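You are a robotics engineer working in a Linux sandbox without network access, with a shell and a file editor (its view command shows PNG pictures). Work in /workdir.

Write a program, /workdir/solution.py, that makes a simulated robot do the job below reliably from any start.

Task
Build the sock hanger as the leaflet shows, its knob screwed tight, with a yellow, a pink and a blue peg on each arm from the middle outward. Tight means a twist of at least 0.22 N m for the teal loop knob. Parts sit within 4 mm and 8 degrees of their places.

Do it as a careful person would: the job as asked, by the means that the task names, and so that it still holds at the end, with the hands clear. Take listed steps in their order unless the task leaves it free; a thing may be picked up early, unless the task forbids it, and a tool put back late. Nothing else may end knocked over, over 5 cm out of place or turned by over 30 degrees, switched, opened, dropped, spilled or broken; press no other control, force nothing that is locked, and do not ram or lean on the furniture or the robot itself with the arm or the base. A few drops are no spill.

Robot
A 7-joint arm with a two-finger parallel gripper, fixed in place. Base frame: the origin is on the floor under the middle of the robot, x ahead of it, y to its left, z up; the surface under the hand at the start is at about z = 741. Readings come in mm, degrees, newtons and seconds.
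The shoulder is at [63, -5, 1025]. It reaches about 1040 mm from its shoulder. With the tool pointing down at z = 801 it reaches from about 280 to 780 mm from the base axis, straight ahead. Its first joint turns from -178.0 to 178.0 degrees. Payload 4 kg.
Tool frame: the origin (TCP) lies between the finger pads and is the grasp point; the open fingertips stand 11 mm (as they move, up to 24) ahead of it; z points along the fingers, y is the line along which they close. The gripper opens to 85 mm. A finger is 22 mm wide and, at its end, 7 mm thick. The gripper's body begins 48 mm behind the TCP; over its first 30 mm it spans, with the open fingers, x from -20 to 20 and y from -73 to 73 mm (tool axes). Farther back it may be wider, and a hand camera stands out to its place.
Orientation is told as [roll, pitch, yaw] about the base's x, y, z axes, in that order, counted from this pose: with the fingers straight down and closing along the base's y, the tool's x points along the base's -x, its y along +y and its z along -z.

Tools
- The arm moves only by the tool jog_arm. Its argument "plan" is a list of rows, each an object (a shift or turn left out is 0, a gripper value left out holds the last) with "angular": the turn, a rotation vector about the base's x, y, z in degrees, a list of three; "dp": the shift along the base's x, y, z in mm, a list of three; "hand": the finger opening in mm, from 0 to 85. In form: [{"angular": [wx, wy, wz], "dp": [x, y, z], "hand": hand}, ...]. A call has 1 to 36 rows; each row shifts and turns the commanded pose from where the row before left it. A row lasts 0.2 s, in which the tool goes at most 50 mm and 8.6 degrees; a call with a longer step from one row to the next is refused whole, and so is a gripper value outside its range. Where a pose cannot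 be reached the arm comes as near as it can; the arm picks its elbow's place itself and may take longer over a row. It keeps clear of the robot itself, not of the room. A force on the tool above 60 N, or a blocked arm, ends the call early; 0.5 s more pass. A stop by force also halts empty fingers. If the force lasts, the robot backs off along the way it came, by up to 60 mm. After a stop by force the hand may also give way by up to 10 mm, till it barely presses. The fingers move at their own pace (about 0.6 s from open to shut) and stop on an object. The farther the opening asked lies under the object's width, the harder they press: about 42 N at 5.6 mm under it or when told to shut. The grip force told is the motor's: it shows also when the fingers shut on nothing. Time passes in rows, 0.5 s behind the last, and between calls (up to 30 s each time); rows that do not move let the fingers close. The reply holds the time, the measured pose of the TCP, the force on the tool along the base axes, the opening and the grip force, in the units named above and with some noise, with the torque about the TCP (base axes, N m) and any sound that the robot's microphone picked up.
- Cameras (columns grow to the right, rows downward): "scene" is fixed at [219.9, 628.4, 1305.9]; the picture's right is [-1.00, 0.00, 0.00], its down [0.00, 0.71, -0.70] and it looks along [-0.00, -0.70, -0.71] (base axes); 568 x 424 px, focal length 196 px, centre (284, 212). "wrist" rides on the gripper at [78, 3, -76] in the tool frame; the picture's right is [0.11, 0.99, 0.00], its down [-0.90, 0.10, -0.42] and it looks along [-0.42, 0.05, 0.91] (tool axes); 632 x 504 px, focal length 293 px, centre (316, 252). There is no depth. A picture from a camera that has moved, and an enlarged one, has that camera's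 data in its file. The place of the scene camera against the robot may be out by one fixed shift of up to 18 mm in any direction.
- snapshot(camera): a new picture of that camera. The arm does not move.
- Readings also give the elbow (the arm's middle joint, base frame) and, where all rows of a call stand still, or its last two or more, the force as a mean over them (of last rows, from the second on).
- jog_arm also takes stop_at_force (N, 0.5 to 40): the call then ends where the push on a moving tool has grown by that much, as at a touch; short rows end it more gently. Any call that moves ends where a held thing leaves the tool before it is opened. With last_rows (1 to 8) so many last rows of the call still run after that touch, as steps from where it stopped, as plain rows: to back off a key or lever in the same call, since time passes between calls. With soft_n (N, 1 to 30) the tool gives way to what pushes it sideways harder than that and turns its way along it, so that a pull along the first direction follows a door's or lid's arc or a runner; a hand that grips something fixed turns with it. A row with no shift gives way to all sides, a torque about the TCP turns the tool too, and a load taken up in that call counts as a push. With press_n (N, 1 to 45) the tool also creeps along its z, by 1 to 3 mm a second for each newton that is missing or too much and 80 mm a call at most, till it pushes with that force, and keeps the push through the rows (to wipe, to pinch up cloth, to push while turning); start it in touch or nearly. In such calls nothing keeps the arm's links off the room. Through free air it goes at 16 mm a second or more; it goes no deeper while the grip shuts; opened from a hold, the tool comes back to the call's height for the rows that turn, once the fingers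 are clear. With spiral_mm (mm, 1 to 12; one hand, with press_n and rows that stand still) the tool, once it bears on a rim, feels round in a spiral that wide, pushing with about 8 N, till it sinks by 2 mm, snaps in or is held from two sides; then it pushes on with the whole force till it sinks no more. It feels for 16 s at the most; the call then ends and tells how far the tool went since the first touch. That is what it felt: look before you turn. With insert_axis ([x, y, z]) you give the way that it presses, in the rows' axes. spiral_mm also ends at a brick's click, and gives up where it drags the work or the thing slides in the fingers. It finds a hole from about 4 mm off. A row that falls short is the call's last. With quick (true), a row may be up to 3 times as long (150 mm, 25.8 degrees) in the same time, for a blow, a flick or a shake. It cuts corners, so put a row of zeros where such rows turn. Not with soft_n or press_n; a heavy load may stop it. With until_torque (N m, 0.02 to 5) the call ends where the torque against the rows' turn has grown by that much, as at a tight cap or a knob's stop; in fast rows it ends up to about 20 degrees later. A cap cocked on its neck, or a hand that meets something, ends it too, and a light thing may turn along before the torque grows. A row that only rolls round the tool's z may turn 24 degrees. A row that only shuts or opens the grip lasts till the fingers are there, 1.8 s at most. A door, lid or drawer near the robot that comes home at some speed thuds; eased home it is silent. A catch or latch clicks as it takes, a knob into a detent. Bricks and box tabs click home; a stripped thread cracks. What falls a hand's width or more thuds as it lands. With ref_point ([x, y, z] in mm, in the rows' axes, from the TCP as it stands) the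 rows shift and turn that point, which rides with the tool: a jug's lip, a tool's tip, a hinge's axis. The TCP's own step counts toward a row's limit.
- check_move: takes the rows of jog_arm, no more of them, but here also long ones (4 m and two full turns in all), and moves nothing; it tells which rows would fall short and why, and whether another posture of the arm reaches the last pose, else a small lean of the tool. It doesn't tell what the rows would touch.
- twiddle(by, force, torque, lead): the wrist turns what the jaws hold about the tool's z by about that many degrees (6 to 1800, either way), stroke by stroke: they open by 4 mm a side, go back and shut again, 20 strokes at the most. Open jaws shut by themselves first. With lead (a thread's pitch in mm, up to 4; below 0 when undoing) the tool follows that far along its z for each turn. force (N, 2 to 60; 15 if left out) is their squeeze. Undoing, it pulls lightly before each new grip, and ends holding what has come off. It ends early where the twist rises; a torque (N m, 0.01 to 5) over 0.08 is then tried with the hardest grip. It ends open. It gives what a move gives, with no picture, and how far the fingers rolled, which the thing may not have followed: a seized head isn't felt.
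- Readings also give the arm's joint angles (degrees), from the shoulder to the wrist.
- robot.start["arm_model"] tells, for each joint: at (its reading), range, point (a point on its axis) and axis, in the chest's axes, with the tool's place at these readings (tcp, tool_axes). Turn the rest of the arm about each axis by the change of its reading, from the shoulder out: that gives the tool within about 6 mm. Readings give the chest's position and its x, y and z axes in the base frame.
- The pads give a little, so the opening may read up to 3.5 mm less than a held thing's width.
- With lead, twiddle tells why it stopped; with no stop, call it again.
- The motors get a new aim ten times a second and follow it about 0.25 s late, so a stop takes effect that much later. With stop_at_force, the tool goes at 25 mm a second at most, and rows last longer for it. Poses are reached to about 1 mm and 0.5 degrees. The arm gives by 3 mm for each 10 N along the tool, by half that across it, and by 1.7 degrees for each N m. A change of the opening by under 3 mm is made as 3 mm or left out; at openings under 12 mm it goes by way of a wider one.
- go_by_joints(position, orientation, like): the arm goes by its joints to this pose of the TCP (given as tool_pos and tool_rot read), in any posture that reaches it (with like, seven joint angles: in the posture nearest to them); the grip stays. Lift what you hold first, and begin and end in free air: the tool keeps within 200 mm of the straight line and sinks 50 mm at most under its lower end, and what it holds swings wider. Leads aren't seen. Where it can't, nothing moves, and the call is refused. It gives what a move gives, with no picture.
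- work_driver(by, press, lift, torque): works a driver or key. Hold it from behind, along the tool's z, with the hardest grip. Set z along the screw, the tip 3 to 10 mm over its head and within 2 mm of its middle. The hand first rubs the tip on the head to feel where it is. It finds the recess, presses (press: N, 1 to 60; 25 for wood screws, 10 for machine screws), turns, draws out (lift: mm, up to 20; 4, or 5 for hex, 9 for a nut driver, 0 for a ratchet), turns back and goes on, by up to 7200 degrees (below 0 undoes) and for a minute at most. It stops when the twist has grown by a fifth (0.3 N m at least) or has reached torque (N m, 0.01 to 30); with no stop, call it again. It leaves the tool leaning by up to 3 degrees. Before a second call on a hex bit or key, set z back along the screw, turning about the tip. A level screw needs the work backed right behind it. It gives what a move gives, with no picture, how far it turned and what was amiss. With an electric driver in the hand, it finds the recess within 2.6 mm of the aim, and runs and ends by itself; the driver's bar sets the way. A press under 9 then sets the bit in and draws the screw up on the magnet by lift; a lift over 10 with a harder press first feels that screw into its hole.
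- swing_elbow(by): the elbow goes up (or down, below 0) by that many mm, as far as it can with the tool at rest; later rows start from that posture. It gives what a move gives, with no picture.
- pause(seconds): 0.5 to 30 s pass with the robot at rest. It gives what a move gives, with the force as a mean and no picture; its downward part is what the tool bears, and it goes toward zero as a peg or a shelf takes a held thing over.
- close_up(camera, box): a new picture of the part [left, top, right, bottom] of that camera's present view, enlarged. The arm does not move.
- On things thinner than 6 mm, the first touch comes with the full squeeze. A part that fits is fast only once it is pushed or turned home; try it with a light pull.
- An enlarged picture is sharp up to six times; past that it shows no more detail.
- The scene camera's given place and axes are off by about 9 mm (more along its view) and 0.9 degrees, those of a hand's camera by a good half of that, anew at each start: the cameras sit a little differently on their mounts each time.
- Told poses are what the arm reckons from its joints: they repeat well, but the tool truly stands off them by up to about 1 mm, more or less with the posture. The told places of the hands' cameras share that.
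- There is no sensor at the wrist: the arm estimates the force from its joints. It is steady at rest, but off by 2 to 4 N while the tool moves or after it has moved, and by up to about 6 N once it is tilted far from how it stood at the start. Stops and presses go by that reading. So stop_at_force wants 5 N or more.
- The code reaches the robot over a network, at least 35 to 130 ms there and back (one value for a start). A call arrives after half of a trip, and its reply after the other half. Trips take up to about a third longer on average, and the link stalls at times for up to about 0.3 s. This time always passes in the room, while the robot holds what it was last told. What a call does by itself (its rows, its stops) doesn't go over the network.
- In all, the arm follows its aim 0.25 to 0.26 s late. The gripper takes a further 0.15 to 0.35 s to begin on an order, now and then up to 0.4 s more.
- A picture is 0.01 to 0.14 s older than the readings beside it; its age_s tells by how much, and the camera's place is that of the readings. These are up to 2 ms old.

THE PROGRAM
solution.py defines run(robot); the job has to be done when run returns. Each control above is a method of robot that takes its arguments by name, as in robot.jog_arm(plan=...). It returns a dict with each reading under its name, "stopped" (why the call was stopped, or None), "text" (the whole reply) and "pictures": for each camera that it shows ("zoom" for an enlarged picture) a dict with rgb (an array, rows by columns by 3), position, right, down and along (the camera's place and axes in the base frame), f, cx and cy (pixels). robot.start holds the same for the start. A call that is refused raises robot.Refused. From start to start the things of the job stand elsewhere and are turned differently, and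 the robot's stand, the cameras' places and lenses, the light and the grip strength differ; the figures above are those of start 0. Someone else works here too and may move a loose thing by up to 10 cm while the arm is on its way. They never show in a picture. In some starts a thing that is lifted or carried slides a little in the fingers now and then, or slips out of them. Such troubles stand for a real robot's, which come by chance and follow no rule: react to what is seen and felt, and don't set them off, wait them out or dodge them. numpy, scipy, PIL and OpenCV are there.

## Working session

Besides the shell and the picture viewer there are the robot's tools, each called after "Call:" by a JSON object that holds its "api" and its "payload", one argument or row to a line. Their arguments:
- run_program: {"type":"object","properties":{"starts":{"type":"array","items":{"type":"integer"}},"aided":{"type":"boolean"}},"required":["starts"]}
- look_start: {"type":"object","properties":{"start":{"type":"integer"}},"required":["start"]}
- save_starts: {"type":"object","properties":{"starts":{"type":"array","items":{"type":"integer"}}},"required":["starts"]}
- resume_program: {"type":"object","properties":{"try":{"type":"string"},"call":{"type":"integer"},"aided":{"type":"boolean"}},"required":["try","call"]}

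Start 0 reads:
time: 0.0
tool_pos: [434.8, 278.5, 1083.9]
tool_rot: [0.1, 0.0, 0.1]
ft_force: [0.0, 0.0, 0.0]
wrist_torque: [0.0, 0.0, 0.0]
opening: 85.1
grasp_force: 0.1
joint angles: [29.0, 22.0, -11.6, 72.5, 4.3, 85.8, 140.0]
elbow: [198.9, 70.8, 1415.1]
chest position: [0.1, -0.0, 1024.8]
chest axes: [[1.0, 0.0, 0.0], [0.0, 1.0, 0.0], [0.0, 0.0, 1.0]]
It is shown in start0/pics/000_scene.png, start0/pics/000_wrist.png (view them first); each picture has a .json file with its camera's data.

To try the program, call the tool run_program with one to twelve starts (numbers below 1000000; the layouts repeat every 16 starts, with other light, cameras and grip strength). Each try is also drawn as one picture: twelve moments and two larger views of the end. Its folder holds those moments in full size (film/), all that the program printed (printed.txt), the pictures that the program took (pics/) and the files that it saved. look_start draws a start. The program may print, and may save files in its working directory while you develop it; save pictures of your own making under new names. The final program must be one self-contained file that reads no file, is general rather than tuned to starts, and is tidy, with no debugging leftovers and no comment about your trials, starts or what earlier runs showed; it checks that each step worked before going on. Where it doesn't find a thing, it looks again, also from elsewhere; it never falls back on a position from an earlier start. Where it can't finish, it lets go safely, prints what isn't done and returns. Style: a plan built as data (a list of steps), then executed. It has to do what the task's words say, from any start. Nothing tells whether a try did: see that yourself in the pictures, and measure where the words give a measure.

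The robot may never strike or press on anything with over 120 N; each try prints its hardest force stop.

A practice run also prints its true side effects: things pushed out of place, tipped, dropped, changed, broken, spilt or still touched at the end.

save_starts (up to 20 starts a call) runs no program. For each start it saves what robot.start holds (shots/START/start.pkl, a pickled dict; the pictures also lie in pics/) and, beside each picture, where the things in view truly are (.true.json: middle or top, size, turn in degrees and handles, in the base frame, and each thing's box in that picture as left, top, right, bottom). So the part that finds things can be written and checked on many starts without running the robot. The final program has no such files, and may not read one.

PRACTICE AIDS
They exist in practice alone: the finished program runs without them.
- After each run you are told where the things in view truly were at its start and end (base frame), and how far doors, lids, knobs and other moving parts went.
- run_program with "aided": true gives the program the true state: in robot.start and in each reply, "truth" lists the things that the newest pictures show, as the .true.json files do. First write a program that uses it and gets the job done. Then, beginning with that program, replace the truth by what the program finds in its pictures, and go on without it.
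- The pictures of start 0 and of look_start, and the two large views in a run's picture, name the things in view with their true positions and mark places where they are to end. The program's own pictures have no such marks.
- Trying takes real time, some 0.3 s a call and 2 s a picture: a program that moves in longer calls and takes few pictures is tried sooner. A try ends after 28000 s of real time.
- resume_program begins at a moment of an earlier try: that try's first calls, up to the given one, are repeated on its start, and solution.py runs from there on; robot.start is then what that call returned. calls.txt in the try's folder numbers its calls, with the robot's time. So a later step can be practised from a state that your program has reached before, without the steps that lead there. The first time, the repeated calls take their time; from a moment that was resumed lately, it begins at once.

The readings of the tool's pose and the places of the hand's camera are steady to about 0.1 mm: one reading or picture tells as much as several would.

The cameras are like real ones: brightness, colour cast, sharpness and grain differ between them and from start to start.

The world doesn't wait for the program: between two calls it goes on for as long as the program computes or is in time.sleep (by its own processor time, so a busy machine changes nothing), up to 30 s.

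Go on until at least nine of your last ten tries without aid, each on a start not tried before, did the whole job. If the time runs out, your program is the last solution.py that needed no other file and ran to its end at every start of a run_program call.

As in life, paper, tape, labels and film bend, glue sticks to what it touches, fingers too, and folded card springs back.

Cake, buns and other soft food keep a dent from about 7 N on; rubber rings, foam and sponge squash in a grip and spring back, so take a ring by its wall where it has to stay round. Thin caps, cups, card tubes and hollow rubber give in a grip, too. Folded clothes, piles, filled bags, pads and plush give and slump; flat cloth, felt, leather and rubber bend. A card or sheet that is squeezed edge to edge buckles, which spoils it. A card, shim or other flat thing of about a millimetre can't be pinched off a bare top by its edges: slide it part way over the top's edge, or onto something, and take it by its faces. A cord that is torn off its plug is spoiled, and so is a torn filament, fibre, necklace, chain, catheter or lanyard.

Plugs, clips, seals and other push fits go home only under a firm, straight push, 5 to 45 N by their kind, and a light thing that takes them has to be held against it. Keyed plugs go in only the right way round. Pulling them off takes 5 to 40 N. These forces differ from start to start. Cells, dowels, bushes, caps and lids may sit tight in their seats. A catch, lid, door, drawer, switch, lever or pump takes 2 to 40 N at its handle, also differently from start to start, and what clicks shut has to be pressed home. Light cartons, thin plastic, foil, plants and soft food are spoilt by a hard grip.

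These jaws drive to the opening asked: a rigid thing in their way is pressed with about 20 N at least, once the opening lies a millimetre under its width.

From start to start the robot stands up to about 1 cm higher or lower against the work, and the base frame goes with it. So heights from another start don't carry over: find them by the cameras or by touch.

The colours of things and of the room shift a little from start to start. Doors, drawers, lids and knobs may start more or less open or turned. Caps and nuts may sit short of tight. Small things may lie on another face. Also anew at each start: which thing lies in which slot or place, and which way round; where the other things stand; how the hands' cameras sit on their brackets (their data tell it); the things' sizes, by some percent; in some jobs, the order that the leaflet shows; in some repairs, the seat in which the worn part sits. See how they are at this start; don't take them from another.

```bash
cd /workdir && ls -laR . | head -50 && cat start0/pics/*.json && nproc && free -g && python3 -c "import cv2, numpy, scipy; print(cv2.__version__, numpy.__version__, scipy.__version__)"
```

```text
.:
total 16
drwxr-xr-x  4 agent agent 4096 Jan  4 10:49 .
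drwxr-xr-x 22 root  root  4096 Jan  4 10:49 ..
drwxr-xr-x  2 agent agent 4096 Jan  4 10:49 pics
drwxr-xr-x  3 agent agent 4096 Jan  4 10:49 start0

./pics:
total 8
drwxr-xr-x 2 agent agent 4096 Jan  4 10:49 .
drwxr-xr-x 4 agent agent 4096 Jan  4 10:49 ..

./start0:
total 12
drwxr-xr-x 3 agent agent 4096 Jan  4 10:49 .
drwxr-xr-x 4 agent agent 4096 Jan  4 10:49 ..
drwxr-xr-x 2 agent agent 4096 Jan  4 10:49 pics

./start0/pics:
total 836
drwxr-xr-x 2 agent agent   4096 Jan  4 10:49 .
drwxr-xr-x 3 agent agent   4096 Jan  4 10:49 ..
-rw-r--r-- 1 agent agent    193 Jan  1  1970 000_scene.json
-rw-r--r-- 1 agent agent 367868 Jan  1  1970 000_scene.png
-rw-r--r-- 1 agent agent    196 Jan  1  1970 000_wrist.json
-rw-r--r-- 1 agent agent 470039 Jan  1  1970 000_wrist.png
{"position": [219.9, 628.4, 1305.9], "right": [-1.0, 0.0047, 0.0], "down": [0.0034, 0.7137, -0.7005], "along": [-0.0033, -0.7005, -0.7137], "f": 196.4, "cx": 284.0, "cy": 212.0, "age_s": 0.127}{"position": [357.8, 281.9, 1161.5], "right": [-0.1109, 0.9938, 0.0053], "down": [0.9005, 0.0983, 0.4236], "along": [0.4205, 0.0517, -0.9058], "f": 292.9, "cx": 316.0, "cy": 252.0, "age_s": 0.094}2
               total        used        free      shared  buff/cache   available
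Mem:               3           0           3           0           0           3
Swap:              0           0           0
4.12.0 2.3.5 1.16.1
```

View /workdir/start0/pics/000_scene.png

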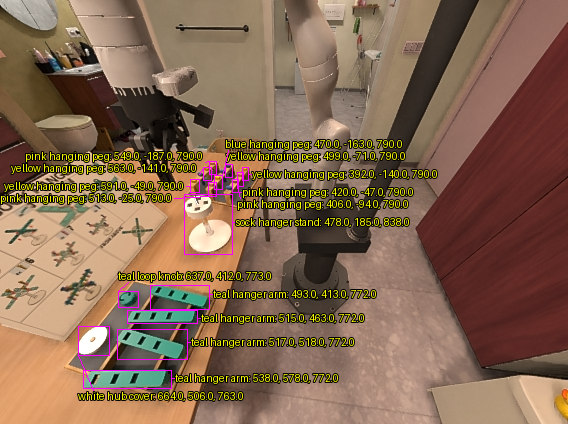

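View /workdir/start0/pics/000_wrist.png

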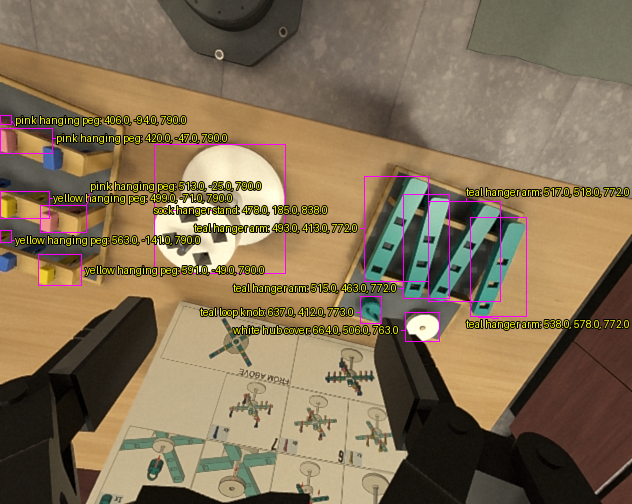

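Call:
{"api": "save_starts", "payload": {
  "starts": [0,1,2,3,4,5,6,7,8,9,10,11,12,13,14,15]
}}

```text
shots/0: start.pkl, pics/000_scene.true.json, pics/000_wrist.true.json
shots/1: start.pkl, pics/000_scene.true.json, pics/000_wrist.true.json
shots/2: start.pkl, pics/000_scene.true.json, pics/000_wrist.true.json
shots/3: start.pkl, pics/000_scene.true.json, pics/000_wrist.true.json
shots/4: start.pkl, pics/000_scene.true.json, pics/000_wrist.true.json
shots/5: start.pkl, pics/000_scene.true.json, pics/000_wrist.true.json
shots/6: start.pkl, pics/000_scene.true.json, pics/000_wrist.true.json
shots/7: start.pkl, pics/000_scene.true.json, pics/000_wrist.true.json
shots/8: start.pkl, pics/000_scene.true.json, pics/000_wrist.true.json
shots/9: start.pkl, pics/000_scene.true.json, pics/000_wrist.true.json
shots/10: start.pkl, pics/000_scene.true.json, pics/000_wrist.true.json
shots/11: start.pkl, pics/000_scene.true.json, pics/000_wrist.true.json
shots/12: start.pkl, pics/000_scene.true.json, pics/000_wrist.true.json
shots/13: start.pkl, pics/000_scene.true.json, pics/000_wrist.true.json
shots/14: start.pkl, pics/000_scene.true.json, pics/000_wrist.true.json
shots/15: start.pkl, pics/000_scene.true.json, pics/000_wrist.true.json
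```

```bash
cd /workdir && ls -R shots/0; cat shots/0/pics/000_scene.true.json; echo; cat shots/0/pics/000_wrist.true.json; python3 -c "
import pickle
s=pickle.load(open('shots/0/start.pkl','rb'))
for k,v in s.items():
    if k!='pictures': print(k,':',v)
print({k:{kk:(vv if kk!='rgb' else vv.shape) for kk,vv in v.items()} for k,v in s['pictures'].items()})
"
```

```text
shots/0:
pics
start.pkl

shots/0/pics:
000_scene.json
000_scene.png
000_scene.true.json
000_wrist.json
000_wrist.png
000_wrist.true.json
{"time_s": 0.0, "things": [{"name": "sock hanger stand", "centre": [478.0, 185.0, 838.0], "size": [144.0, 144.0, 195.0], "yaw": -121.0, "tilt": 0, "foot_top_z": [741.0, 936.0], "box": [184, 194, 232, 254]}, {"name": "teal hanger arm", "centre": [538.0, 578.0, 772.0], "size": [154.0, 25.0, 35.0], "yaw": 1.0, "tilt": 0, "foot_top_z": [755.0, 789.0], "box": [83, 370, 171, 388]}, {"name": "teal hanger arm", "centre": [517.0, 518.0, 772.0], "size": [154.0, 25.0, 35.0], "yaw": -13.0, "tilt": 0, "foot_top_z": [755.0, 789.0], "box": [117, 329, 187, 359]}, {"name": "teal hanger arm", "centre": [515.0, 463.0, 772.0], "size": [154.0, 25.0, 35.0], "yaw": 0.0, "tilt": 0, "foot_top_z": [755.0, 789.0], "box": [127, 310, 197, 323]}, {"name": "teal hanger arm", "centre": [493.0, 413.0, 772.0], "size": [154.0, 25.0, 35.0], "yaw": -13.0, "tilt": 0, "foot_top_z": [755.0, 789.0], "box": [150, 285, 209, 309]}, {"name": "white hub cover", "centre": [664.0, 506.0, 763.0], "size": [55.0, 55.0, 9.0], "yaw": 47.0, "tilt": 0, "foot_top_z": [758.0, 767.0], "box": [78, 326, 109, 355]}, {"name": "teal loop knob", "centre": [637.0, 412.0, 773.0], "size": [33.0, 33.0, 45.0], "yaw": 55.0, "tilt": 0, "foot_top_z": [751.0, 796.0], "box": [118, 291, 138, 307]}, {"name": "yellow hanging peg", "centre": [563.0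, -141.0, 790.0], "size": [12.0, 24.0, 64.0], "yaw": 71.0, "tilt": 0, "foot_top_z": [758.0, 822.0], "box": [203, 167, 211, 180]}, {"name": "yellow hanging peg", "centre": [392.0, -140.0, 790.0], "size": [12.0, 24.0, 64.0], "yaw": -116.0, "tilt": 0, "foot_top_z": [758.0, 822.0], "box": [242, 167, 248, 180]}, {"name": "yellow hanging peg", "centre": [499.0, -71.0, 790.0], "size": [12.0, 24.0, 64.0], "yaw": 73.0, "tilt": 0, "foot_top_z": [758.0, 822.0], "box": [214, 175, 222, 189]}, {"name": "yellow hanging peg", "centre": [591.0, -49.0, 790.0], "size": [12.0, 24.0, 64.0], "yaw": 73.0, "tilt": 0, "foot_top_z": [758.0, 822.0], "box": [190, 179, 199, 192]}, {"name": "pink hanging peg", "centre": [420.0, -47.0, 790.0], "size": [12.0, 24.0, 64.0], "yaw": -103.0, "tilt": 0, "foot_top_z": [758.0, 822.0], "box": [232, 179, 238, 192]}, {"name": "pink hanging peg", "centre": [549.0, -187.0, 790.0], "size": [12.0, 24.0, 64.0], "yaw": 73.0, "tilt": 0, "foot_top_z": [758.0, 822.0], "box": [209, 161, 216, 174]}, {"name": "pink hanging peg", "centre": [406.0, -94.0, 790.0], "size": [12.0, 24.0, 64.0], "yaw": 66.0, "tilt": 0, "foot_top_z": [758.0, 822.0], "box": [237, 172, 243, 186]}, {"name": "pink hanging peg", "centre": [513.0, -25.0, 790.0], "size": [12.0, 24.0, 64.0], "yaw": 73.0, "tilt": 0, "foot_top_z": [758.0, 822.0], "box": [208, 182, 216, 196]}, {"name": "blue hanging peg", "centre": [470.0, -163.0, 790.0], "size": [12.0, 24.0, 64.0], "yaw": 74.0, "tilt": 0, "foot_top_z": [758.0, 822.0], "box": [225, 164, 232, 177]}]}
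{"time_s": 0.0, "things": [{"name": "sock hanger stand", "centre": [478.0, 185.0, 838.0], "size": [144.0, 144.0, 195.0], "yaw": -121.0, "tilt": 0, "foot_top_z": [741.0, 936.0], "box": [154, 144, 285, 273]}, {"name": "teal hanger arm", "centre": [538.0, 578.0, 772.0], "size": [154.0, 25.0, 35.0], "yaw": 1.0, "tilt": 0, "foot_top_z": [755.0, 789.0], "box": [470, 217, 526, 316]}, {"name": "teal hanger arm", "centre": [517.0, 518.0, 772.0], "size": [154.0, 25.0, 35.0], "yaw": -13.0, "tilt": 0, "foot_top_z": [755.0, 789.0], "box": [428, 201, 500, 301]}, {"name": "teal hanger arm", "centre": [515.0, 463.0, 772.0], "size": [154.0, 25.0, 35.0], "yaw": 0.0, "tilt": 0, "foot_top_z": [755.0, 789.0], "box": [403, 194, 449, 298]}, {"name": "teal hanger arm", "centre": [493.0, 413.0, 772.0], "size": [154.0, 25.0, 35.0], "yaw": -13.0, "tilt": 0, "foot_top_z": [755.0, 789.0], "box": [364, 176, 428, 281]}, {"name": "white hub cover", "centre": [664.0, 506.0, 763.0], "size": [55.0, 55.0, 9.0], "yaw": 47.0, "tilt": 0, "foot_top_z": [758.0, 767.0], "box": [405, 312, 439, 341]}, {"name": "teal loop knob", "centre": [637.0, 412.0, 773.0], "size": [33.0, 33.0, 45.0], "yaw": 55.0, "tilt": 0, "foot_top_z": [751.0, 796.0], "box": [360, 296, 381, 323]}, {"name": "yellow hanging peg", "centre": [563.0, -141.0, 790.0], "size": [12.0, 24.0, 64.0], "yaw": 71.0, "tilt": 0, "foot_top_z": [758.0, 822.0], "box": [0, 230, 11, 242]}, {"name": "yellow hanging peg", "centre": [392.0, -140.0, 790.0], "size": [12.0, 24.0, 64.0], "yaw": -116.0, "tilt": 0, "foot_top_z": [758.0, 822.0]}, {"name": "yellow hanging peg", "centre": [499.0, -71.0, 790.0], "size": [12.0, 24.0, 64.0], "yaw": 73.0, "tilt": 0, "foot_top_z": [758.0, 822.0], "box": [0, 191, 49, 218]}, {"name": "yellow hanging peg", "centre": [591.0, -49.0, 790.0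], "size": [12.0, 24.0, 64.0], "yaw": 73.0, "tilt": 0, "foot_top_z": [758.0, 822.0], "box": [38, 254, 81, 285]}, {"name": "pink hanging peg", "centre": [420.0, -47.0, 790.0], "size": [12.0, 24.0, 64.0], "yaw": -103.0, "tilt": 0, "foot_top_z": [758.0, 822.0], "box": [0, 128, 52, 153]}, {"name": "pink hanging peg", "centre": [549.0, -187.0, 790.0], "size": [12.0, 24.0, 64.0], "yaw": 73.0, "tilt": 0, "foot_top_z": [758.0, 822.0]}, {"name": "pink hanging peg", "centre": [406.0, -94.0, 790.0], "size": [12.0, 24.0, 64.0], "yaw": 66.0, "tilt": 0, "foot_top_z": [758.0, 822.0], "box": [0, 115, 11, 124]}, {"name": "pink hanging peg", "centre": [513.0, -25.0, 790.0], "size": [12.0, 24.0, 64.0], "yaw": 73.0, "tilt": 0, "foot_top_z": [758.0, 822.0], "box": [40, 205, 86, 232]}, {"name": "blue hanging peg", "centre": [470.0, -163.0, 790.0], "size": [12.0, 24.0, 64.0], "yaw": 74.0, "tilt": 0, "foot_top_z": [758.0, 822.0]}]}stopped : None
text : time: 0.0
tool_pos: [434.8, 278.5, 1083.9]
tool_rot: [0.1, 0.0, 0.1]
ft_force: [0.0, 0.0, 0.0]
wrist_torque: [0.0, 0.0, 0.0]
opening: 85.1
grasp_force: 0.1
joint angles: [29.0, 22.0, -11.6, 72.5, 4.3, 85.8, 140.0]
elbow: [198.9, 70.8, 1415.1]
chest position: [0.1, -0.0, 1024.8]
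chest axes: [[1.0, 0.0, 0.0], [0.0, 1.0, 0.0], [0.0, 0.0, 1.0]]
time : 0.0
tool_pos : [434.8, 278.5, 1083.9]
tool_rot : [0.1, 0.0, 0.1]
ft_force : [0.0, 0.0, 0.0]
wrist_torque : [0.0, 0.0, 0.0]
opening : 85.1
grasp_force : 0.1
joint angles : [29.0, 22.0, -11.6, 72.5, 4.3, 85.8, 140.0]
elbow : [198.9, 70.8, 1415.1]
chest position : [0.1, -0.0, 1024.8]
chest axes : [[1.0, 0.0, 0.0], [0.0, 1.0, 0.0], [0.0, 0.0, 1.0]]
arm_model : {'at': [28.99, 22.0, -11.64, 72.53, 4.29, 85.83, 139.99], 'range': [[-175.0, 175.0], [-126.0, 126.0], [-175.0, 175.0], [2.0, 145.0], [-175.0, 175.0], [-117.0, 117.0], [-175.0, 175.0]], 'point': [[60.0, 0.0, -128.4], [62.6, -4.7, 0.0], [134.6, 27.9, 195.1], [199.5, 71.0, 390.6], [354.4, 209.8, 376.1], [435.1, 278.1, 368.6], [435.0, 278.4, 201.1]], 'axis': [[0.0, 0.0, 1.0], [-0.4847, 0.8747, 0.0], [-0.3277, -0.1816, -0.9272], [-0.6384, 0.766, 0.0756], [-0.7628, -0.6427, 0.0717], [-0.6443, 0.7648, 0.001], [-0.0001, -0.0014, 1.0]], 'slides': [False, False, False, False, False, False, False], 'tcp': [435.0, 278.6, 59.1], 'tool_axes': [[-1.0, -0.0017, -0.0001], [-0.0017, 1.0, 0.0014], [0.0001, 0.0014, -1.0]]}
{'scene': {'position': array([ 219.9,  628.4, 1305.9]), 'right': array([-1.    ,  0.0047,  0.    ]), 'down': array([ 0.0034,  0.7137, -0.7005]), 'along': array([-0.0033, -0.7005, -0.7137]), 'f': 196.4, 'cx': 284.0, 'cy': 212.0, 'age_s': 0.127, 'rgb': (424, 568, 3)}, 'wrist': {'position': array([ 357.8,  281.9, 1161.5]), 'right': array([-0.1109,  0.9938,  0.0053]), 'down': array([0.9005, 0.0983, 0.4236]), 'along': array([ 0.4205,  0.0517, -0.9058]), 'f': 292.9, 'cx': 316.0, 'cy': 252.0, 'age_s': 0.094, 'rgb': (504, 632, 3)}}
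```

Call:
{"api": "look_start", "payload": {
  "start": 1
}}

```text
time: 0.0
tool_pos: [456.1, -161.9, 1078.0]
tool_rot: [0.0, 0.0, 0.0]
ft_force: [0.0, 0.0, 0.0]
wrist_torque: [0.0, 0.0, 0.0]
opening: 85.3
grasp_force: 0.0
joint angles: [2.7, 17.3, 35.1, 82.6, -10.0, 83.2, -147.6]
elbow: [189.1, -0.9, 1425.1]
chest position: [0.1, 0.1, 1024.8]
chest axes: [[1.0, 0.0001, 0.0], [-0.0001, 1.0, 0.0], [0.0, 0.0, 1.0]]
pictures: runs/002_start1/pics/000_scene.png, runs/002_start1/pics/000_wrist.png
```

View /workdir/runs/002_start1/pics/000_scene.png

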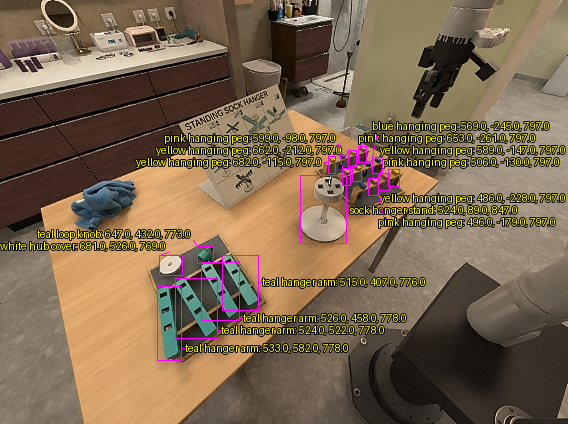

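View /workdir/runs/002_start1/pics/000_wrist.png

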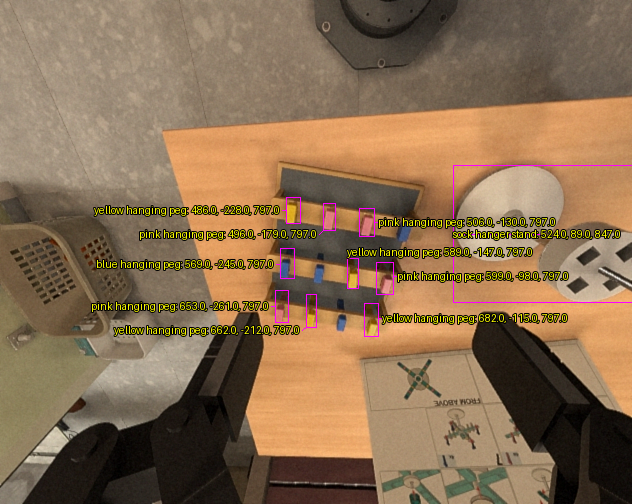

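```bash
cd /workdir && python3 -c "
import pickle,json,numpy as np,cv2
ims=[];ws=[]
for i in range(16):
    s=pickle.load(open(f'shots/{i}/start.pkl','rb'))
    print(i,s['tool_pos'],s['tool_rot'],s['joint angles'],{k:(v['rgb'].shape,v['f'],v['position']) for k,v in s['pictures'].items()})
    T={}
    for c in ('scene','wrist'):
        for t in json.load(open(f'shots/{i}/pics/000_{c}.true.json'))['things']:
            T[(t['name'],tuple(t['centre']))]=t
    seen=set()
    for t in T.values():
        n=t['name']
        if 'peg' in n: n='peg'
        if n in seen: continue
        seen.add(n)
        print('    ',t['name'],t['centre'],t['size'],t['yaw'],t['tilt'],t['foot_top_z'])
    ims.append(cv2.resize(s['pictures']['scene']['rgb'][:,:,::-1],(500,375)))
    ws.append(cv2.resize(s['pictures']['wrist']['rgb'][:,:,::-1],(500,400)))
cv2.imwrite('/tmp/a.png',np.vstack([np.hstack(ims[i*4:i*4+4]) for i in range(4)]))
cv2.imwrite('/tmp/b.png',np.vstack([np.hstack(ws[i*4:i*4+4]) for i in range(4)]))
"
```

```text
0 [434.8, 278.5, 1083.9] [0.1, 0.0, 0.1] [29.0, 22.0, -11.6, 72.5, 4.3, 85.8, 140.0] {'scene': ((424, 568, 3), 196.4, array([ 219.9,  628.4, 1305.9])), 'wrist': ((504, 632, 3), 292.9, array([ 357.8,  281.9, 1161.5]))}
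     sock hanger stand [478.0, 185.0, 838.0] [144.0, 144.0, 195.0] -121.0 0 [741.0, 936.0]
     teal hanger arm [538.0, 578.0, 772.0] [154.0, 25.0, 35.0] 1.0 0 [755.0, 789.0]
     white hub cover [664.0, 506.0, 763.0] [55.0, 55.0, 9.0] 47.0 0 [758.0, 767.0]
     teal loop knob [637.0, 412.0, 773.0] [33.0, 33.0, 45.0] 55.0 0 [751.0, 796.0]
     yellow hanging peg [563.0, -141.0, 790.0] [12.0, 24.0, 64.0] 71.0 0 [758.0, 822.0]
1 [456.1, -161.9, 1078.0] [0.0, 0.0, 0.0] [2.7, 17.3, 35.1, 82.6, -10.0, 83.2, -147.6] {'scene': ((424, 568, 3), 229.0, array([ 235.8,  486.9, 1312.1])), 'wrist': ((504, 632, 3), 261.2, array([ 375.3, -167.4, 1159.3]))}
     sock hanger stand [524.0, 89.0, 847.0] [150.0, 150.0, 201.0] 6.0 0 [746.0, 948.0]
     teal hanger arm [533.0, 582.0, 778.0] [159.0, 26.0, 36.0] -14.0 0 [760.0, 796.0]
     white hub cover [681.0, 526.0, 769.0] [57.0, 57.0, 9.0] 37.0 0 [764.0, 773.0]
     teal loop knob [647.0, 432.0, 773.0] [34.0, 34.0, 47.0] 109.0 88 [756.0, 791.0]
     yellow hanging peg [662.0, -212.0, 797.0] [12.0, 25.0, 66.0] 79.0 0 [764.0, 830.0]
2 [380.7, 323.7, 1117.0] [0.0, 0.0, -0.1] [45.7, 19.6, 0.9, 69.4, -0.3, 91.0, 135.1] {'scene': ((424, 568, 3), 231.8, array([  77. ,  643. , 1313.8])), 'wrist': ((504, 632, 3), 286.1, array([ 303.3,  320.5, 1195.2]))}
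     sock hanger stand [590.0, 281.0, 836.0] [140.0, 140.0, 189.0] -66.0 0 [742.0, 931.0]
     teal hanger arm [556.0, 718.0, 772.0] [149.0, 24.0, 34.0] -4.0 0 [755.0, 789.0]
     white hub cover [695.0, 676.0, 763.0] [53.0, 53.0, 8.0] 34.0 0 [759.0, 767.0]
     teal loop knob [701.0, 459.0, 764.0] [32.0, 32.0, 44.0] -1.0 0 [742.0, 785.0]
     yellow hanging peg [601.0, -68.0, 790.0] [11.0, 23.0, 62.0] 93.0 0 [759.0, 820.0]
3 [439.7, 319.7, 1062.6] [0.1, -0.1, 0.0] [37.8, 25.9, -3.7, 69.9, 1.6, 84.2, 138.7] {'scene': ((424, 568, 3), 221.9, array([  56. ,  636.3, 1465.7])), 'wrist': ((504, 632, 3), 267.2, array([ 359.5,  321.2, 1141.2]))}
     sock hanger stand [571.0, 194.0, 843.0] [143.0, 143.0, 192.0] -110.0 0 [747.0, 939.0]
     teal hanger arm [452.0, 603.0, 777.0] [152.0, 25.0, 34.0] 21.0 0 [760.0, 794.0]
     white hub cover [597.0, 617.0, 768.0] [54.0, 54.0, 9.0] -112.0 0 [764.0, 772.0]
     teal loop knob [611.0, 480.0, 772.0] [32.0, 32.0, 44.0] 12.0 88 [756.0, 789.0]
     yellow hanging peg [591.0, -106.0, 795.0] [11.0, 24.0, 63.0] 69.0 0 [764.0, 826.0]
4 [454.7, -65.4, 1119.7] [0.1, 0.1, 0.1] [44.2, 31.2, 93.6, 81.3, -31.6, 99.4, -135.7] {'scene': ((424, 568, 3), 209.7, array([  61.7,  627.8, 1478.8])), 'wrist': ((504, 632, 3), 301.5, array([ 377.2,  -65.8, 1197. ]))}
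     sock hanger stand [628.0, 326.0, 848.0] [146.0, 146.0, 197.0] 115.0 0 [749.0, 946.0]
     teal hanger arm [595.0, 648.0, 780.0] [155.0, 25.0, 35.0] 0.0 0 [763.0, 798.0]
     white hub cover [732.0, 597.0, 771.0] [55.0, 55.0, 9.0] -101.0 0 [767.0, 776.0]
     teal loop knob [729.0, 496.0, 782.0] [33.0, 33.0, 45.0] -85.0 0 [759.0, 804.0]
     yellow hanging peg [696.0, -48.0, 799.0] [12.0, 24.0, 64.0] 84.0 0 [767.0, 831.0]
5 [456.0, -62.3, 1090.1] [0.0, 0.0, 0.0] [20.0, 13.2, 37.9, 85.6, -8.1, 83.9, -162.0] {'scene': ((424, 568, 3), 219.6, array([ 233.2,  633.5, 1313. ])), 'wrist': ((504, 632, 3), 293.6, array([ 379.8,  -57. , 1166.6]))}
     sock hanger stand [584.0, 210.0, 845.0] [143.0, 143.0, 193.0] 109.0 0 [749.0, 942.0]
     teal hanger arm [509.0, 648.0, 761.0] [152.0, 25.0, 34.0] 105.0 13 [727.0, 795.0]
     white hub cover [676.0, 542.0, 770.0] [54.0, 54.0, 9.0] -77.0 0 [766.0, 775.0]
     teal loop knob [653.0, 434.0, 775.0] [32.0, 32.0, 45.0] -126.0 88 [758.0, 792.0]
     yellow hanging peg [673.0, -145.0, 798.0] [11.0, 24.0, 63.0] 85.0 0 [766.0, 829.0]
6 [446.6, 309.9, 1043.9] [0.0, 0.0, 0.0] [35.7, 26.3, -4.7, 72.8, 2.1, 80.9, 139.8] {'scene': ((424, 568, 3), 290.2, array([ 219.1, -479.4, 1453.5])), 'wrist': ((504, 632, 3), 314.6, array([ 368.3,  309.2, 1121.2]))}
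     sock hanger stand [379.0, 140.0, 826.0] [143.0, 143.0, 192.0] 168.0 0 [730.0, 922.0]
     teal hanger arm [350.0, 606.0, 761.0] [152.0, 25.0, 34.0] 28.0 0 [744.0, 778.0]
     white hub cover [490.0, 604.0, 752.0] [54.0, 54.0, 9.0] -2.0 0 [747.0, 756.0]
     teal loop knob [501.0, 465.0, 756.0] [32.0, 32.0, 44.0] -77.0 87 [739.0, 774.0]
     yellow hanging peg [561.0, -50.0, 779.0] [11.0, 24.0, 63.0] 115.0 0 [747.0, 810.0]
7 [457.7, 42.3, 1061.9] [0.0, 0.0, 0.0] [-37.0, 23.1, -62.6, 87.7, 20.6, 81.8, 153.4] {'scene': ((424, 568, 3), 293.9, array([  69. ,  635.3, 1305.8])), 'wrist': ((504, 632, 3), 283.3, array([ 383.7,   47.3, 1138.7]))}
     sock hanger stand [439.0, 232.0, 836.0] [144.0, 144.0, 194.0] 162.0 0 [738.0, 933.0]
     teal hanger arm [399.0, 541.0, 769.0] [153.0, 25.0, 35.0] 8.0 0 [752.0, 787.0]
     white hub cover [548.0, 528.0, 760.0] [55.0, 55.0, 9.0] -85.0 0 [756.0, 764.0]
     teal loop knob [573.0, 390.0, 765.0] [33.0, 33.0, 45.0] -83.0 87 [747.0, 782.0]
     yellow hanging peg [592.0, -75.0, 787.0] [12.0, 24.0, 63.0] 97.0 0 [756.0, 819.0]
8 [473.6, 150.1, 1042.5] [-0.2, 0.0, 0.1] [-11.0, 25.3, -47.5, 83.4, 18.8, 79.5, 142.9] {'scene': ((424, 568, 3), 280.4, array([  69.5,  639.8, 1475.9])), 'wrist': ((504, 632, 3), 288.8, array([ 392.1,  145.6, 1122.8]))}
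     sock hanger stand [514.0, 283.0, 849.0] [149.0, 149.0, 201.0] -147.0 0 [749.0, 950.0]
     teal hanger arm [522.0, 666.0, 779.0] [159.0, 26.0, 36.0] -8.0 3 [757.0, 801.0]
     white hub cover [674.0, 608.0, 771.0] [57.0, 57.0, 9.0] -95.0 0 [767.0, 776.0]
     teal loop knob [667.0, 511.0, 782.0] [34.0, 34.0, 46.0] -80.0 0 [759.0, 805.0]
     yellow hanging peg [561.0, -86.0, 800.0] [12.0, 25.0, 66.0] 97.0 0 [767.0, 832.0]
9 [466.6, 145.0, 1046.7] [-0.1, 0.1, -0.1] [-13.6, 24.7, -50.2, 84.2, 19.0, 80.1, 142.6] {'scene': ((424, 568, 3), 268.3, array([  77. ,  495.1, 1304.1])), 'wrist': ((504, 632, 3), 256.5, array([ 390. ,  149.7, 1129. ]))}
     sock hanger stand [545.0, 180.0, 829.0] [145.0, 145.0, 195.0] 30.0 0 [731.0, 926.0]
     teal hanger arm [582.0, 606.0, 745.0] [154.0, 25.0, 35.0] -10.0 16 [708.0, 782.0]
     white hub cover [680.0, 510.0, 753.0] [55.0, 55.0, 9.0] 0.0 0 [749.0, 757.0]
     teal loop knob [661.0, 411.0, 763.0] [33.0, 33.0, 45.0] 48.0 0 [741.0, 786.0]
     yellow hanging peg [729.0, -46.0, 780.0] [12.0, 24.0, 64.0] 97.0 0 [749.0, 812.0]
10 [454.6, 68.9, 1110.7] [0.0, 0.0, 0.0] [-32.5, 21.8, -63.3, 79.6, 19.4, 90.2, 151.1] {'scene': ((424, 568, 3), 293.4, array([  62.8,  634.3, 1461.4])), 'wrist': ((504, 632, 3), 265.0, array([ 377.7,   64.2, 1188.9]))}
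     sock hanger stand [611.0, 244.0, 834.0] [139.0, 139.0, 188.0] -148.0 0 [740.0, 927.0]
     teal hanger arm [507.0, 657.0, 751.0] [148.0, 24.0, 33.0] 144.0 13 [718.0, 785.0]
     white hub cover [680.0, 559.0, 761.0] [53.0, 53.0, 8.0] -54.0 0 [757.0, 765.0]
     teal loop knob [666.0, 441.0, 765.0] [32.0, 32.0, 43.0] -148.0 88 [749.0, 782.0]
     yellow hanging peg [655.0, -96.0, 787.0] [11.0, 23.0, 61.0] 80.0 0 [757.0, 818.0]
11 [337.0, 280.9, 1126.5] [0.0, 0.0, 0.0] [45.3, 11.0, 0.2, 79.4, 0.0, 89.6, 134.9] {'scene': ((424, 568, 3), 190.3, array([ 238.1,  645.4, 1303.9])), 'wrist': ((504, 632, 3), 303.3, array([ 254.5,  287. , 1205.6]))}
     sock hanger stand [462.0, 345.0, 841.0] [150.0, 150.0, 202.0] 47.0 0 [740.0, 941.0]
     teal hanger arm [483.0, 744.0, 752.0] [159.0, 26.0, 36.0] 105.0 13 [716.0, 788.0]
     white hub cover [660.0, 694.0, 762.0] [57.0, 57.0, 9.0] 61.0 0 [758.0, 767.0]
     teal loop knob [675.0, 558.0, 767.0] [34.0, 34.0, 47.0] -164.0 88 [749.0, 784.0]
     yellow hanging peg [607.0, -38.0, 791.0] [12.0, 25.0, 66.0] 80.0 0 [758.0, 824.0]
12 [347.7, 299.4, 1087.4] [-0.1, 0.1, 0.0] [43.9, 14.4, -2.7, 82.2, 0.7, 83.6, 133.4] {'scene': ((424, 568, 3), 244.9, array([  49.5, -627.3, 1469.9])), 'wrist': ((504, 632, 3), 303.4, array([ 265.1,  294.7, 1165.8]))}
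     sock hanger stand [699.0, 152.0, 841.0] [142.0, 142.0, 191.0] -106.0 0 [745.0, 936.0]
     teal hanger arm [567.0, 481.0, 773.0] [151.0, 25.0, 34.0] 26.0 9 [744.0, 802.0]
     white hub cover [765.0, 464.0, 766.0] [54.0, 54.0, 9.0] -56.0 0 [762.0, 771.0]
     teal loop knob [673.0, 259.0, 761.0] [32.0, 32.0, 44.0] 46.0 90 [739.0, 783.0]
     yellow hanging peg [681.0, -173.0, 793.0] [11.0, 24.0, 62.0] -105.0 0 [762.0, 824.0]
13 [329.2, 181.9, 1129.1] [0.0, 0.0, 0.0] [25.4, 1.7, -8.7, 89.6, 0.3, 88.8, 145.8] {'scene': ((424, 568, 3), 270.1, array([  65.6,  631.9, 1315.1])), 'wrist': ((504, 632, 3), 295.8, array([ 248.3,  185.9, 1210.8]))}
     sock hanger stand [618.0, 322.0, 844.0] [141.0, 141.0, 190.0] -145.0 0 [749.0, 939.0]
     teal hanger arm [500.0, 687.0, 779.0] [150.0, 24.0, 34.0] 7.0 0 [762.0, 796.0]
     white hub cover [645.0, 673.0, 770.0] [54.0, 54.0, 8.0] 26.0 0 [766.0, 774.0]
     teal loop knob [668.0, 579.0, 780.0] [32.0, 32.0, 44.0] 6.0 0 [758.0, 802.0]
     yellow hanging peg [731.0, 56.0, 797.0] [11.0, 24.0, 62.0] 99.0 0 [766.0, 828.0]
14 [415.0, 116.1, 1117.0] [-0.1, 0.1, -0.2] [-3.1, 9.7, -25.6, 83.8, 4.2, 87.6, 157.4] {'scene': ((424, 568, 3), 245.3, array([  69.4,  637.6, 1304.7])), 'wrist': ((504, 632, 3), 320.6, array([ 339.4,  113.2, 1196.5]))}
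     sock hanger stand [489.0, 359.0, 835.0] [142.0, 142.0, 191.0] 83.0 0 [739.0, 930.0]
     teal hanger arm [459.0, 733.0, 751.0] [150.0, 25.0, 34.0] 160.0 13 [717.0, 785.0]
     white hub cover [610.0, 663.0, 761.0] [54.0, 54.0, 8.0] 39.0 0 [756.0, 765.0]
     teal loop knob [591.0, 574.0, 771.0] [32.0, 32.0, 44.0] -115.0 0 [749.0, 793.0]
     yellow hanging peg [613.0, -11.0, 788.0] [11.0, 24.0, 62.0] 98.0 0 [756.0, 819.0]
15 [228.1, 299.1, 1125.9] [0.0, 0.0, 0.0] [59.5, 4.0, -1.0, 87.7, 0.1, 88.3, 119.5] {'scene': ((424, 568, 3), 293.2, array([ 231.2,  639.7, 1459.8])), 'wrist': ((504, 632, 3), 291.6, array([ 143.5,  305.6, 1205.8]))}
     sock hanger stand [637.0, 309.0, 838.0] [147.0, 147.0, 198.0] 83.0 0 [739.0, 937.0]
     teal hanger arm [558.0, 668.0, 770.0] [156.0, 25.0, 35.0] -21.0 0 [753.0, 788.0]
     white hub cover [694.0, 627.0, 761.0] [56.0, 56.0, 9.0] -167.0 0 [756.0, 765.0]
     teal loop knob [680.0, 517.0, 771.0] [33.0, 33.0, 46.0] 83.0 0 [749.0, 794.0]
     yellow hanging peg [719.0, -63.0, 789.0] [12.0, 25.0, 65.0] 80.0 0 [756.0, 821.0]
```

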